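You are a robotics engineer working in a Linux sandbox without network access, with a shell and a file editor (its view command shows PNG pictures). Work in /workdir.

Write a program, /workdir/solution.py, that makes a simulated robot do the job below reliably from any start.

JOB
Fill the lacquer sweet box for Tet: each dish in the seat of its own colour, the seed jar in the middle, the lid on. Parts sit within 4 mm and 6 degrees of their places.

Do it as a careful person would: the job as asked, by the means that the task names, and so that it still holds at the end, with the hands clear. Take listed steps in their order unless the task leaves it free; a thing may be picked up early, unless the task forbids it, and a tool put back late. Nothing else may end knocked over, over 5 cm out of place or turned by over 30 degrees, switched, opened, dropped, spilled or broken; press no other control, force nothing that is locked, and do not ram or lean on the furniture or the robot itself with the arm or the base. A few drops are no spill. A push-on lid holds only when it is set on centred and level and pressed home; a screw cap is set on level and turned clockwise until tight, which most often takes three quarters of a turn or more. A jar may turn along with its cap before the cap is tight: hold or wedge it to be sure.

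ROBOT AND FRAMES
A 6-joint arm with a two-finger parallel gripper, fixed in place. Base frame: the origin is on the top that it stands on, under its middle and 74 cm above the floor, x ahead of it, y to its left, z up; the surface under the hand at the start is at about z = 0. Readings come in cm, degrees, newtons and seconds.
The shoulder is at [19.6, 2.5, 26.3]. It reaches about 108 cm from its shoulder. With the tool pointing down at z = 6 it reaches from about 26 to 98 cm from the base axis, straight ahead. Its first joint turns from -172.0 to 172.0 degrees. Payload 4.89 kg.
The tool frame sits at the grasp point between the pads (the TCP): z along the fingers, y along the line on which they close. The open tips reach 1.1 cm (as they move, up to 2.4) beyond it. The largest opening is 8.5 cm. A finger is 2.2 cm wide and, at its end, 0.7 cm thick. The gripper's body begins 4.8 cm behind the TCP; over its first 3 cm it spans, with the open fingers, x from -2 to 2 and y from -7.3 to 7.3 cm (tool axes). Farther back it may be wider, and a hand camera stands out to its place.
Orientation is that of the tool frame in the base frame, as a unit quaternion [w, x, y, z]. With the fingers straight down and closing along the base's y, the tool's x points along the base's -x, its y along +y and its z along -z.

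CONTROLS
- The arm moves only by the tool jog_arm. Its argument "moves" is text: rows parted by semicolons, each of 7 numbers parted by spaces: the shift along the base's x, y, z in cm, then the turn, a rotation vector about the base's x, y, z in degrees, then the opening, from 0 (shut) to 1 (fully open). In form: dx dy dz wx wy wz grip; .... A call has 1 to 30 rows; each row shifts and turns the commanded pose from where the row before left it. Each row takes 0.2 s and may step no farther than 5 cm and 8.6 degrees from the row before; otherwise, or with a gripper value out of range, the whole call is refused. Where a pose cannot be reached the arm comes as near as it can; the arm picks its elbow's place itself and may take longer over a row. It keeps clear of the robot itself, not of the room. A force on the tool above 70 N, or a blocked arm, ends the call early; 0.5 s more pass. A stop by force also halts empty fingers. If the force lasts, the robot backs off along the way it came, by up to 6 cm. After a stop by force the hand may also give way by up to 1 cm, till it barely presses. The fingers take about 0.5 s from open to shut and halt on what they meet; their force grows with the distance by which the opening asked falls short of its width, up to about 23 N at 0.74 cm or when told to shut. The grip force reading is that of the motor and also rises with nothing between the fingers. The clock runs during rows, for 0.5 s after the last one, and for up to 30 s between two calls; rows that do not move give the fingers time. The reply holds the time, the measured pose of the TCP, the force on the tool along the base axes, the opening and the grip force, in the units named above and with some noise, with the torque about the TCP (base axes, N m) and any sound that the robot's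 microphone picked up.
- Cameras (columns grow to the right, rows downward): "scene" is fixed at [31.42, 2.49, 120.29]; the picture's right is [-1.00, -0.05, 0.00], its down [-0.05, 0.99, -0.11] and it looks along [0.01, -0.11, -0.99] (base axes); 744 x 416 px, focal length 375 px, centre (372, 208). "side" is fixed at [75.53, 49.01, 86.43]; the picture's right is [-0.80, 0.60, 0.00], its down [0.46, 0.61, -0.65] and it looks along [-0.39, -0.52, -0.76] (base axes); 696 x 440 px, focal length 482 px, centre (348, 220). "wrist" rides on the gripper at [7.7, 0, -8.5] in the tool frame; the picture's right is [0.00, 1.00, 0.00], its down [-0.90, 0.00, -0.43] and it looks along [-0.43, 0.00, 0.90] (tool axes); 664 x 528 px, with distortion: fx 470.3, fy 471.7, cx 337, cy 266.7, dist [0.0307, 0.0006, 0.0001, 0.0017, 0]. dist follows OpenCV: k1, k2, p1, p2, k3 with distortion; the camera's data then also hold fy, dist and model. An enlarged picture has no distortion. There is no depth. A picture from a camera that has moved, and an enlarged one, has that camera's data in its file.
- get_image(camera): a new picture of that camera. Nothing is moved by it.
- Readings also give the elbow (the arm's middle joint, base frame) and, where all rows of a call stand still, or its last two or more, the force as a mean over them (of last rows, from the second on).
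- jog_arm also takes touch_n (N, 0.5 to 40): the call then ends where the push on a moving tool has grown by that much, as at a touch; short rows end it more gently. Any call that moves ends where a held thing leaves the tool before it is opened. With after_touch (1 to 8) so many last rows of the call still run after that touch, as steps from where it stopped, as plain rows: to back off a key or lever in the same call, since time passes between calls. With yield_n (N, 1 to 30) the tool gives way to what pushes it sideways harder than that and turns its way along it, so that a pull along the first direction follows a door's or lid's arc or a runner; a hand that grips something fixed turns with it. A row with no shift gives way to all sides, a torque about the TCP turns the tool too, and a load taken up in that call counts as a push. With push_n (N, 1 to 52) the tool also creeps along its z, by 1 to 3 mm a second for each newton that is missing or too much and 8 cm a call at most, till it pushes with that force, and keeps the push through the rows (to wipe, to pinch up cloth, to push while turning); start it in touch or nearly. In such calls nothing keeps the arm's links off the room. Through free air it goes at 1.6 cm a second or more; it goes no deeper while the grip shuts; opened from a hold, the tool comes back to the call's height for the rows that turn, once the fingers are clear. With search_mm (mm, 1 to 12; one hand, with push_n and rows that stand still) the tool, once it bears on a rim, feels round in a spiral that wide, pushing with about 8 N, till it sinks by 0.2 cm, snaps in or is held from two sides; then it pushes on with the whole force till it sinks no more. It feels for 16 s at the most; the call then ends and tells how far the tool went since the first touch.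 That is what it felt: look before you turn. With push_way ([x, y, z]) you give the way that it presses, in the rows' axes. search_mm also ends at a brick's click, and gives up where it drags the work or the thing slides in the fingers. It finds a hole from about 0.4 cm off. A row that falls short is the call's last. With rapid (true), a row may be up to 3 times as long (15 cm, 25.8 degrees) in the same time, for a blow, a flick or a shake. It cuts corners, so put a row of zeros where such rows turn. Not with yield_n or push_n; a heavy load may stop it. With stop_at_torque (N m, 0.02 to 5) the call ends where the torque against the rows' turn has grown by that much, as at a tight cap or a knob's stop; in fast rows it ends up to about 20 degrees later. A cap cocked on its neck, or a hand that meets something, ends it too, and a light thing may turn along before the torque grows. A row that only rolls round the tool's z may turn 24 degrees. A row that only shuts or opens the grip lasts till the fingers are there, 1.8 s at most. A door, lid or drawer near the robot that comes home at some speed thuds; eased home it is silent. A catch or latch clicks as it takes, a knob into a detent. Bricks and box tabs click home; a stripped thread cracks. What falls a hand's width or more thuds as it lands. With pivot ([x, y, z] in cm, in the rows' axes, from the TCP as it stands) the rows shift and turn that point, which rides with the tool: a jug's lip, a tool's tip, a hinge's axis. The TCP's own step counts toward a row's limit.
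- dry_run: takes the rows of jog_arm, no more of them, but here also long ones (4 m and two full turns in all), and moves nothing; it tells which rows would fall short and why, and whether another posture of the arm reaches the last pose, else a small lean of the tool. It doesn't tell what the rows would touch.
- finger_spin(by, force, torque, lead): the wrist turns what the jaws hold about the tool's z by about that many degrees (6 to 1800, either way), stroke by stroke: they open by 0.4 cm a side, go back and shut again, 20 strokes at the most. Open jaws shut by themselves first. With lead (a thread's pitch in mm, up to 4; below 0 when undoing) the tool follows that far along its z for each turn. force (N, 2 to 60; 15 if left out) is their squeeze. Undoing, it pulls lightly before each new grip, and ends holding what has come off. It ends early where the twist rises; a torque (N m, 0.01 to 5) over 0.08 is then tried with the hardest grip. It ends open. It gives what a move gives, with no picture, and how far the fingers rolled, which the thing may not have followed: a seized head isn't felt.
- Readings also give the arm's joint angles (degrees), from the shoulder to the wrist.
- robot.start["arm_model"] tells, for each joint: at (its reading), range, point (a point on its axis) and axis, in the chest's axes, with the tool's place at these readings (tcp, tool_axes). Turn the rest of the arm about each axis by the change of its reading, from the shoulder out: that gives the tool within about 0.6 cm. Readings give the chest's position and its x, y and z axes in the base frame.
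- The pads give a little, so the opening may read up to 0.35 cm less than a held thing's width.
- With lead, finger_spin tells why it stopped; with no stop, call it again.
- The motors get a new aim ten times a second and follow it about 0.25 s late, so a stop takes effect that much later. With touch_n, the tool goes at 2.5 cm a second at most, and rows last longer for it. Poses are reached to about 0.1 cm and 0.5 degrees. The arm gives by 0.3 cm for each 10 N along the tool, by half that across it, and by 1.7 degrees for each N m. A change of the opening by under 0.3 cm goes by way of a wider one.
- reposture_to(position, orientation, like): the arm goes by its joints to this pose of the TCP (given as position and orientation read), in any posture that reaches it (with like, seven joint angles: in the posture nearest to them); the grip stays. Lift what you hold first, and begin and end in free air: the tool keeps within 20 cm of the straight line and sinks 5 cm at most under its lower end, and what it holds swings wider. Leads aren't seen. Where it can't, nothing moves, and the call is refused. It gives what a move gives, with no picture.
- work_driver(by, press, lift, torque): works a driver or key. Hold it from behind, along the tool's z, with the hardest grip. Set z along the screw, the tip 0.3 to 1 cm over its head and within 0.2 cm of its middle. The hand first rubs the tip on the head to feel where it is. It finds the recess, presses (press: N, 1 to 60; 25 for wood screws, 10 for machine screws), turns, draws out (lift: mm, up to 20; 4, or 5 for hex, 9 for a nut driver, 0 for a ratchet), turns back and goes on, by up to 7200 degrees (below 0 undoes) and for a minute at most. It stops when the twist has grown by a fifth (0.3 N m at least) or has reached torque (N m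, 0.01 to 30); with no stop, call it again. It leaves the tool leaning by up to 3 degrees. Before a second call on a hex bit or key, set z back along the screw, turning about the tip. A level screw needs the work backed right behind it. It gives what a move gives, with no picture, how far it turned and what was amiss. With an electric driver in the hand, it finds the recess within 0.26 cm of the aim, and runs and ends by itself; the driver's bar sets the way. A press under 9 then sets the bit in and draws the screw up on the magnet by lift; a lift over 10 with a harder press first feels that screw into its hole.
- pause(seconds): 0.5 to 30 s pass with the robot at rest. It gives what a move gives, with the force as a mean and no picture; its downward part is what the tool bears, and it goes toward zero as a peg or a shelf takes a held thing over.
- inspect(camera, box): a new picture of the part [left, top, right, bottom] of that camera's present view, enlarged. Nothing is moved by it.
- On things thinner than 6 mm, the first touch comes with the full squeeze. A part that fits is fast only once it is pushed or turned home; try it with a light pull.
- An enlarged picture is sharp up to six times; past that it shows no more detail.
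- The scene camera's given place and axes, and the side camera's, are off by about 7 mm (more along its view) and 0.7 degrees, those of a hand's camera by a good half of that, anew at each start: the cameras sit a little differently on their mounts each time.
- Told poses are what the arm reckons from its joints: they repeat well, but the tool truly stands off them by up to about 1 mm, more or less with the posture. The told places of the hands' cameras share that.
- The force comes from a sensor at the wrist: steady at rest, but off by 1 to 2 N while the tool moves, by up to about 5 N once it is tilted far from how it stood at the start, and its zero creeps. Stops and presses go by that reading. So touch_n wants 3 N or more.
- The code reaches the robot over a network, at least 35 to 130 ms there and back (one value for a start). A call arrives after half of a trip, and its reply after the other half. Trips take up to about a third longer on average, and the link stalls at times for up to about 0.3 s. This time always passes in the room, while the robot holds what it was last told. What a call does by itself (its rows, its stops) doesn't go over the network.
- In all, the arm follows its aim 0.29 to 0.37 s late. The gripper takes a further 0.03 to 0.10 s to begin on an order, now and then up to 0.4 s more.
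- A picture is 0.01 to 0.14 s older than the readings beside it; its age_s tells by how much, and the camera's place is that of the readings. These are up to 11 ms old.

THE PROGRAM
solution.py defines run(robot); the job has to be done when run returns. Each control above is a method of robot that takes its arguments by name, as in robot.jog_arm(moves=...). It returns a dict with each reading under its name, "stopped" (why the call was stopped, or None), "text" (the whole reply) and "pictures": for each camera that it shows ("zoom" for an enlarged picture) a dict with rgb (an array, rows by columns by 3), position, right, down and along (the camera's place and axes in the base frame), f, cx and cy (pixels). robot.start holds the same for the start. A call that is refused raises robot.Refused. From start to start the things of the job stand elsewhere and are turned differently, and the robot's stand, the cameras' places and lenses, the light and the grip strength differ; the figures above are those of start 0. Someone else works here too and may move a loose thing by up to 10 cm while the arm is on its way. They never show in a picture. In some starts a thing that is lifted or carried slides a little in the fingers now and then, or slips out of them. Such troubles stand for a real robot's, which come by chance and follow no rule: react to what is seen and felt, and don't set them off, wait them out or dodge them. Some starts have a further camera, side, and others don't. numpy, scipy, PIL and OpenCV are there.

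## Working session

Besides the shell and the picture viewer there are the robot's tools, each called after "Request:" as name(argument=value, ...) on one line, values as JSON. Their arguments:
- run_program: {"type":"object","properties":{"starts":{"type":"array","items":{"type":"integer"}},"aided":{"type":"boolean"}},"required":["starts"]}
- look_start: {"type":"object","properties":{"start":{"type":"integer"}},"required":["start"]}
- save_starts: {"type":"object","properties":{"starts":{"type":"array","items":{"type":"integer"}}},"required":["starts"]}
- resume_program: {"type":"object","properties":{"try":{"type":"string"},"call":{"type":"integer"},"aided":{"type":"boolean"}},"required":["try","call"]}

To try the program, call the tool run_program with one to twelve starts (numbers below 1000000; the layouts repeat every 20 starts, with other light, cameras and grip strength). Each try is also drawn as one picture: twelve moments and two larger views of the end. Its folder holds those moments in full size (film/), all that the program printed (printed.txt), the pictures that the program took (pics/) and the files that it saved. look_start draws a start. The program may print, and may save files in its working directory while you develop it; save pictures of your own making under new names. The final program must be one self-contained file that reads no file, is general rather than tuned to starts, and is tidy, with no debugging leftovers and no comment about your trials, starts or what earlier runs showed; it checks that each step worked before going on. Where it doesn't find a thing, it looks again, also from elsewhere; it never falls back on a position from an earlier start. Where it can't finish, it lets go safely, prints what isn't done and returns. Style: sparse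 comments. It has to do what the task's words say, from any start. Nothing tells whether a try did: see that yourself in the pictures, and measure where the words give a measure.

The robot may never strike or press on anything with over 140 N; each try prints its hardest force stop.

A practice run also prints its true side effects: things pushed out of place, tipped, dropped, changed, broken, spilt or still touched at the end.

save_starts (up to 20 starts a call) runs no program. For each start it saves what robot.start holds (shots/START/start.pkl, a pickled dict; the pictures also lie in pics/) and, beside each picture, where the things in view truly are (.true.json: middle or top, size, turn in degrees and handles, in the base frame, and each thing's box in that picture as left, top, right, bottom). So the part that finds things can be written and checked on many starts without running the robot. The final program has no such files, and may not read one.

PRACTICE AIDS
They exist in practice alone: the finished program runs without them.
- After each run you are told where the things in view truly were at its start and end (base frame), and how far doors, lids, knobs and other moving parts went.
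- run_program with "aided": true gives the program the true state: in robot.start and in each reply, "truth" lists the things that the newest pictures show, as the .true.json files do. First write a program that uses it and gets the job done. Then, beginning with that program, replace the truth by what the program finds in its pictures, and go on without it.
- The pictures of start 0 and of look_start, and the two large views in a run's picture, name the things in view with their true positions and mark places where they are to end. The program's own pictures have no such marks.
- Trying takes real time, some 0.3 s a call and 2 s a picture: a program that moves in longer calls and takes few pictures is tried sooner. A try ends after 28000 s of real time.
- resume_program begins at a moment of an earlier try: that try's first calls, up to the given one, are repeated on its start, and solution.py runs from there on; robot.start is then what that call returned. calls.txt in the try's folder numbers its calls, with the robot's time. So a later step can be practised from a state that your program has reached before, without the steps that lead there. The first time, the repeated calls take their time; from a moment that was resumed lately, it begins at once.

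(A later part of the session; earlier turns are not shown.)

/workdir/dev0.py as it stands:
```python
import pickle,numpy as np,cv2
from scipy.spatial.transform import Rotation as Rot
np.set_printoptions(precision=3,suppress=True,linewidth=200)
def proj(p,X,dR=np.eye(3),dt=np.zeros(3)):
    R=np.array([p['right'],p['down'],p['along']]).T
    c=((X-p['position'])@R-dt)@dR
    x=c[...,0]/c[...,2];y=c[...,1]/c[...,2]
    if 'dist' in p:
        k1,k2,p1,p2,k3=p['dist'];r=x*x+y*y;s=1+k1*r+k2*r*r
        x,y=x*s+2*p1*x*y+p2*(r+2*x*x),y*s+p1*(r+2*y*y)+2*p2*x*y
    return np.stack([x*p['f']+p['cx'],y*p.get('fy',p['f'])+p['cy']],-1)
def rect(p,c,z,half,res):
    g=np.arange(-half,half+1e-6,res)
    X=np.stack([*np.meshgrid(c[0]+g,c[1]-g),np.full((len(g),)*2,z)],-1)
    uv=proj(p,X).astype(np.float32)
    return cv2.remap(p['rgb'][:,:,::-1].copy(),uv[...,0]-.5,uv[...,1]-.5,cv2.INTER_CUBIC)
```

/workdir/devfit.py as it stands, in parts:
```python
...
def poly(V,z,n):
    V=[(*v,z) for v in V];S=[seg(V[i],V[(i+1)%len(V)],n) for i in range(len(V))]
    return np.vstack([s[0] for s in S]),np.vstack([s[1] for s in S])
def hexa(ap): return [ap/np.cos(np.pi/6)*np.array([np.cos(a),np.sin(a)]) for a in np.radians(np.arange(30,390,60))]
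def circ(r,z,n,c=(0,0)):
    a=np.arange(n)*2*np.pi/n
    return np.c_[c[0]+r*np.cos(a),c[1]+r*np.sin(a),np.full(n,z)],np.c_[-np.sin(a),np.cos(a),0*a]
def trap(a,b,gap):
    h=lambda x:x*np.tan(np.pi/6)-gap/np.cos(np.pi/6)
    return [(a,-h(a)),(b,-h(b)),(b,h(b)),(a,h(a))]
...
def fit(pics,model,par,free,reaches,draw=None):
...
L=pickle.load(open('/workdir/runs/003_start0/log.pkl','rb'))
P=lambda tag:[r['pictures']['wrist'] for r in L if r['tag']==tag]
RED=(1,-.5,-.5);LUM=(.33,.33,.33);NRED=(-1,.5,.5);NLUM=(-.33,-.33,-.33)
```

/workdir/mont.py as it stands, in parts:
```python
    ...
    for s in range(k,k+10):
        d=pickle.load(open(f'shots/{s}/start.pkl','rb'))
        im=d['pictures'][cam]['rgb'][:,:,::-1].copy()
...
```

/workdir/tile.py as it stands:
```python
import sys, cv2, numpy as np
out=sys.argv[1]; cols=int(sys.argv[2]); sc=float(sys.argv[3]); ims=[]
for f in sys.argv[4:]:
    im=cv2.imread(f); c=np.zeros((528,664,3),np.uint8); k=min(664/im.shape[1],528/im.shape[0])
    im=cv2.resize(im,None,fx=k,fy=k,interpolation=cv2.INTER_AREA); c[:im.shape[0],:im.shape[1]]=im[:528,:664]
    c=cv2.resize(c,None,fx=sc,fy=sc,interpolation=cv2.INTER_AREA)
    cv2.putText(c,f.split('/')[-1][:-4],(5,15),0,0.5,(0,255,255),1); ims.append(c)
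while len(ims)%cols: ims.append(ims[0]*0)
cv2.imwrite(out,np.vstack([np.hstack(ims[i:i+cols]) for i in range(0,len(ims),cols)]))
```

View /workdir/pics/t.png

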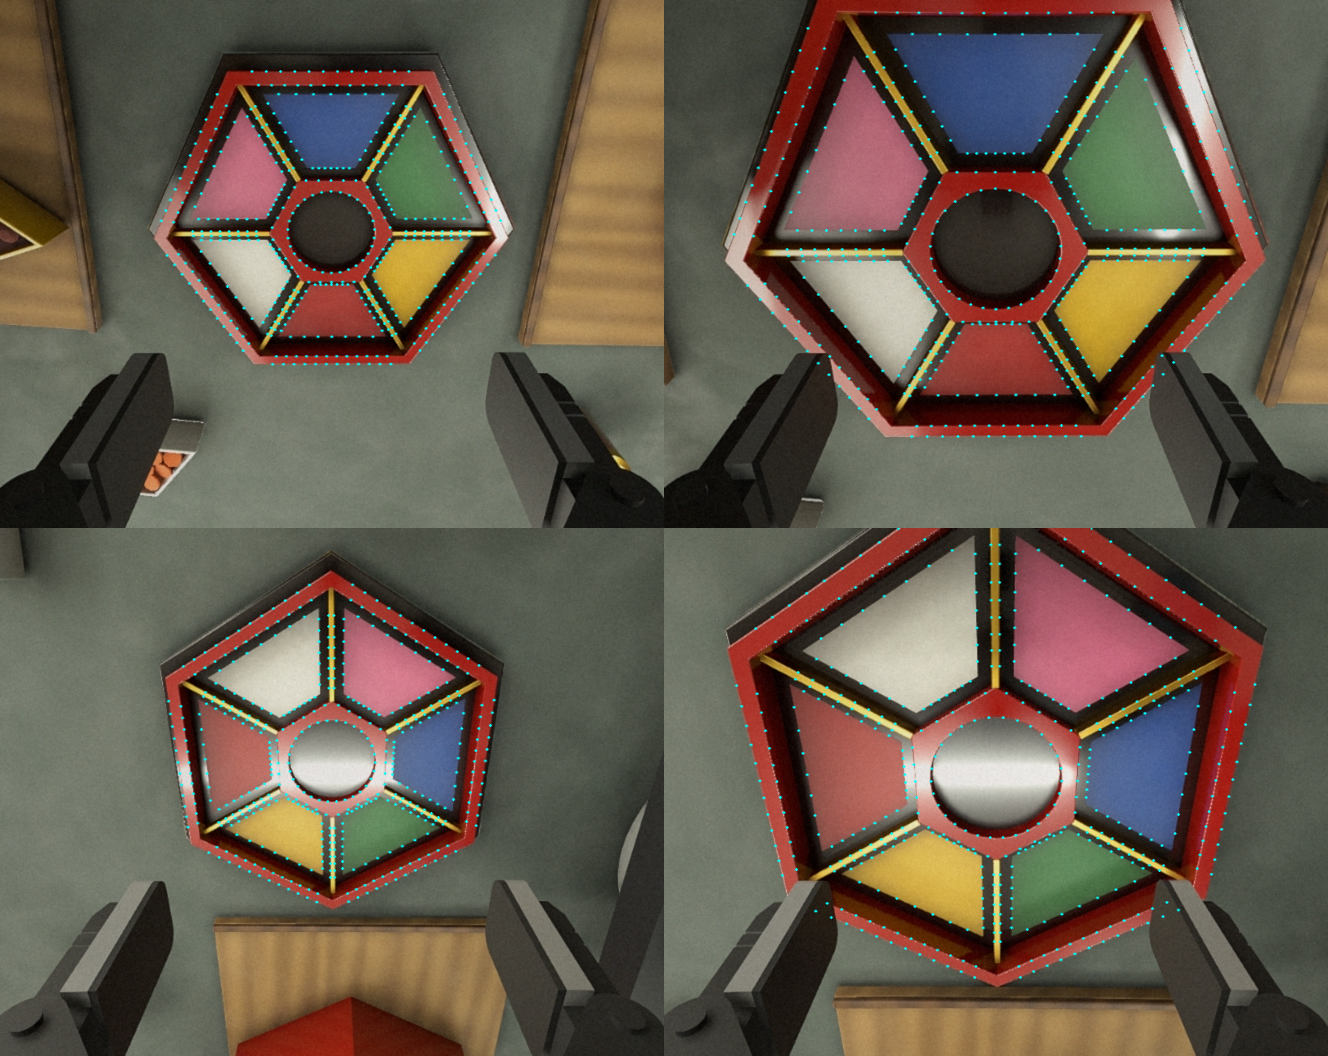

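```bash
cd /workdir; cat > f2.py <<'E'
from devfit import *
cal=pickle.load(open('cal0.pkl','rb'));cal={k:cal[k] for k in('rx','ry','rz','tx','ty','tz')}
dR=Rot.from_rotvec([cal['rx'],cal['ry'],cal['rz']],degrees=True).as_matrix();dt=np.array([cal['tx'],cal['ty'],cal['tz']])
def sh(V): return [(v[0]-6.25,v[1]) for v in V]
def dish(q):
    return [(*poly(sh(trap(3.6+q['o'],8.9-q['o'],.25+q['og'])),q['h'],14),LUM,'o'),(*poly(sh(trap(3.6+q['t'],8.9-q['t'],.25+q['t'])),q['h'],14),(0,-.5,-.5),'i')]
par=dict(cal,x=52.77,y=-23.9,z=0,yaw=-188,o=0,og=0,t=.25,h=3.6)
fit(P('dish'),dish,par,(['x','y','yaw'],['o','og','t','h']),[10,6,4,3,3,2],'pics/t1.png')
def jar(q): return [(*circ(q['r'],q['h'],40),(.5,.5,-1),'o'),(*circ(q['r2'],q['h2'],40),(0,0,0),'top')]
par=dict(cal,x=51.87,y=11.5,z=0,yaw=0,r=2.75,h=5.3,r2=2.4,h2=5.6)
fit(P('jar'),jar,par,(['x','y'],['r','h','r2','h2']),[6,4,3,3,3,2],'pics/t2.png')
ims=[]
for p in P('lid')[::2][:2]:
    q=dict(p);R=np.array([p['right'],p['down'],p['along']]).T;q['position']=p['position']+R@dt;q['right'],q['down'],q['along']=(R@dR).T
    im=rect(q,(31.67,26.5),7.0,13,.04)
    for k in range(0,651,25):
        cv2.line(im,(k,320),(k,330),(255,255,0),1);cv2.line(im,(320,k),(330,k),(255,255,0),1)
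    ims.append(im)
cv2.imwrite('pics/t3.png',np.hstack(ims))
a=cv2.imread('pics/t1.png');b=cv2.imread('pics/t2.png')
cv2.imwrite('pics/t.png',np.vstack([np.hstack([a[100:400,150:550],a[100:400,814:1214],a[628:928,150:550]]),np.hstack([b[120:420,150:550],b[228:528,814:1214],b[648:948,150:550]])]))
E
python3 f2.py
```

```text
i 168 med -0.01 mad 0.29
o 165 med -0.00 mad 0.27
0.40 0.37 0.15 {'rx': 0.228, 'ry': 0.369, 'rz': -0.005, 'tx': 0.112, 'ty': -0.124, 'tz': -0.76, 'x': 52.796, 'y': -23.866, 'z': 0.0, 'yaw': -188.029, 'o': 0.003, 'og': -0.008, 't': 0.265, 'h': 3.559}
o 140 med -0.01 mad 0.30
top 154 med 0.02 mad 0.23
0.21 0.20 0.36 0.32 {'rx': 0.228, 'ry': 0.369, 'rz': -0.005, 'tx': 0.112, 'ty': -0.124, 'tz': -0.76, 'x': 51.878, 'y': 11.581, 'z': 0.0, 'yaw': 0.0, 'r': 2.751, 'h': 5.298, 'r2': 2.396, 'h2': 5.617}
```

View /workdir/pics/t.png

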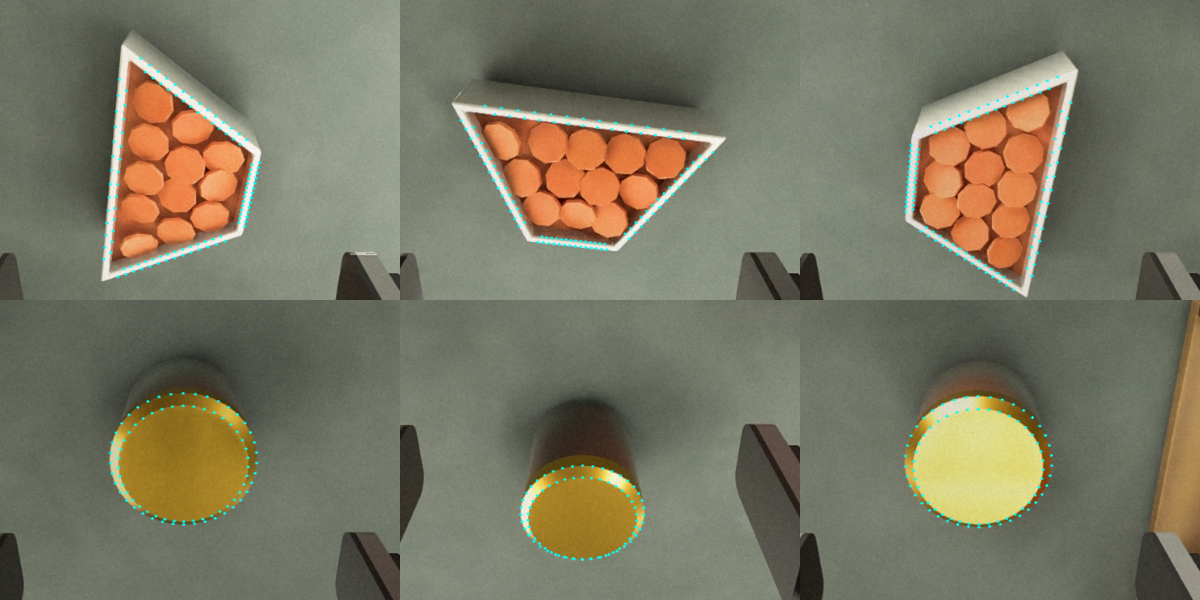

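View /workdir/pics/t3.png

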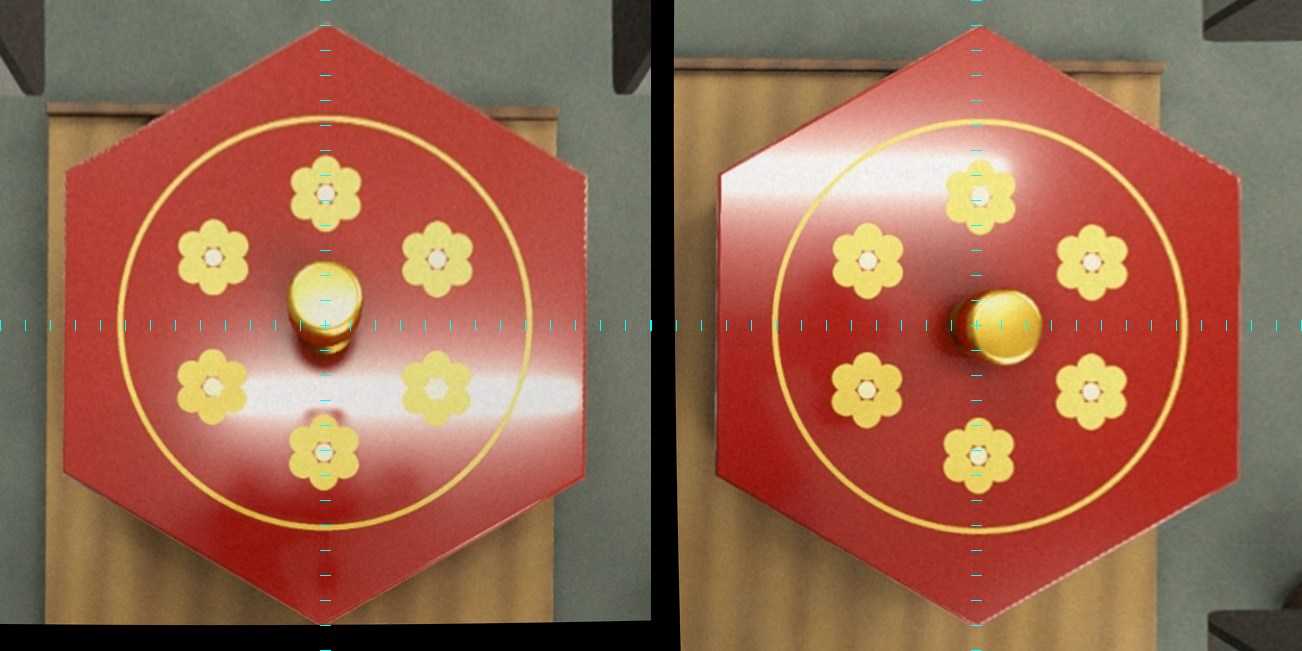

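```bash
cd /workdir; cat > f3.py <<'E'
from devfit import *
cal=pickle.load(open('cal0.pkl','rb'));cal={k:cal[k] for k in('rx','ry','rz','tx','ty','tz')}
Y=(0,1,-1);NY=(0,-1,1)
def lid(q):
    o=[(*poly(hexa(q['a']),q['ah'],12),RED,'hex'),(*circ(q['ro'],q['h'],60),Y,'ro'),(*circ(q['ri'],q['h'],60),NY,'ri'),(*circ(q['kr'],q['kh'],20),Y,'knob')]
    for k in range(6):
        for j in range(6):
            a=np.radians(30+60*j+np.array([-45,-15,15,45]));b=np.radians(30+60*k);c=np.radians(30+60*j)
            X=np.c_[q['fr']*np.cos(b)+q['pd']*np.cos(c)+q['pr']*np.cos(a),q['fr']*np.sin(b)+q['pd']*np.sin(c)+q['pr']*np.sin(a),np.full(4,q['fh'])]
            o.append((X,np.c_[-np.sin(a),np.cos(a),0*a],Y,'pet'))
    return o
par=dict(cal,x=31.7,y=26.55,z=0.8,yaw=-.6,a=10.4,ah=6.2,h=6.3,fh=6.3,ro=8.3,ri=8.05,fr=5.2,pd=.97,pr=.55,kr=1.35,kh=8.9)
fit(P('lid'),lid,par,(['x','y','z','yaw'][:2]+['yaw'],['a','ah','h','fh','ro','ri','fr','pd','pr','kr','kh']),[8,6,4,4,3,3,2],'pics/t1.png')
a=cv2.imread('pics/t1.png');cv2.imwrite('pics/t.png',a[:528])
E
python3 f3.py
```

```text
hex 288 med 0.01 mad 0.37
knob 110 med -0.04 mad 0.45
pet 845 med 0.00 mad 0.16
ri 274 med 0.04 mad 0.27
ro 271 med -0.06 mad 0.21
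0.20 0.18 0.21 0.21 0.18 0.37 {'rx': 0.228, 'ry': 0.369, 'rz': -0.005, 'tx': 0.112, 'ty': -0.124, 'tz': -0.76, 'x': 31.657, 'y': 26.462, 'z': 0.8, 'yaw': -0.43, 'a': 10.361, 'ah': 6.41, 'h': 6.581, 'fh': 6.583, 'ro': 8.191, 'ri': 7.953, 'fr': 5.104, 'pd': 0.941, 'pr': 0.554, 'kr': 1.359, 'kh': 8.932}
```

View /workdir/pics/t.png

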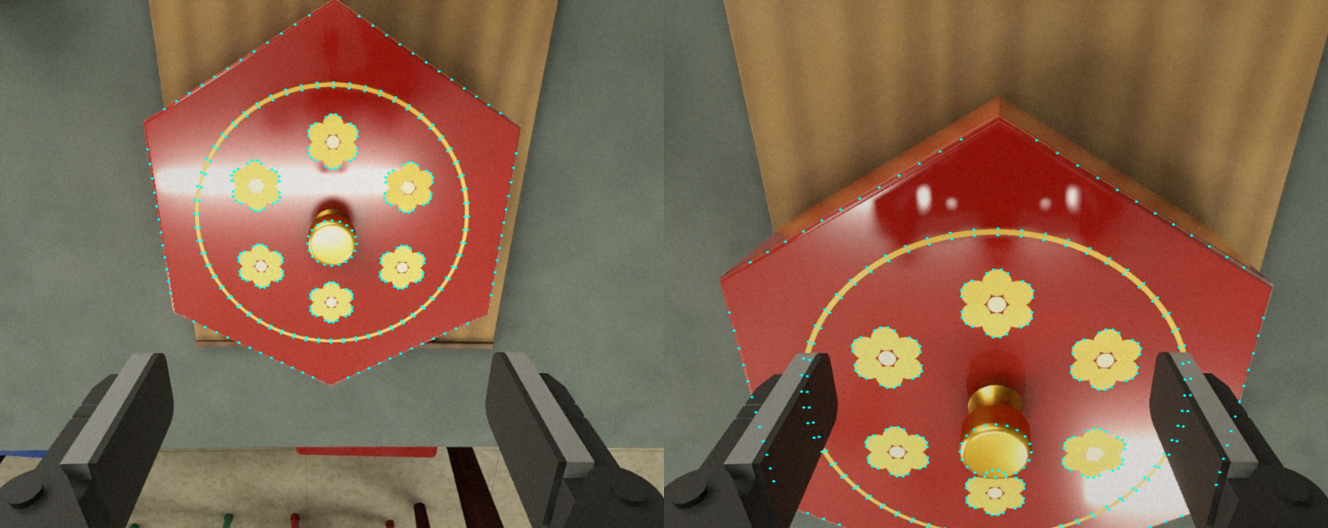

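```bash
cd /workdir; python3 - <<'E'
from dev0 import *
ims=[]
for s,z in ((19,26),(8,26),(4,26),(18,0),(19,8),(13,8)):
    p=pickle.load(open(f'shots/{s}/start.pkl','rb'))['pictures']['scene']
    c=(20,-50) if z!=8 else (10,-5)
    im=rect(p,c,z,40,.16)
    for k in range(0,9):
        v=int(k*62.5)
        cv2.line(im,(v,0),(v,500),(255,255,0),1);cv2.line(im,(0,v),(500,v),(255,255,0),1)
        cv2.putText(im,str(c[0]-40+10*k),(v+2,12),0,.4,(0,255,255));cv2.putText(im,str(c[1]+40-10*k),(2,v+24),0,.4,(0,0,255))
    ims.append(im)
cv2.imwrite('pics/t.png',np.vstack([np.hstack(ims[:3]),np.hstack(ims[3:])]))
E
python3 tile.py pics/t2.png 3 .75 shots/{8,19,15,12,14,3}/pics/000_side.png
```

```text
(no output)
```

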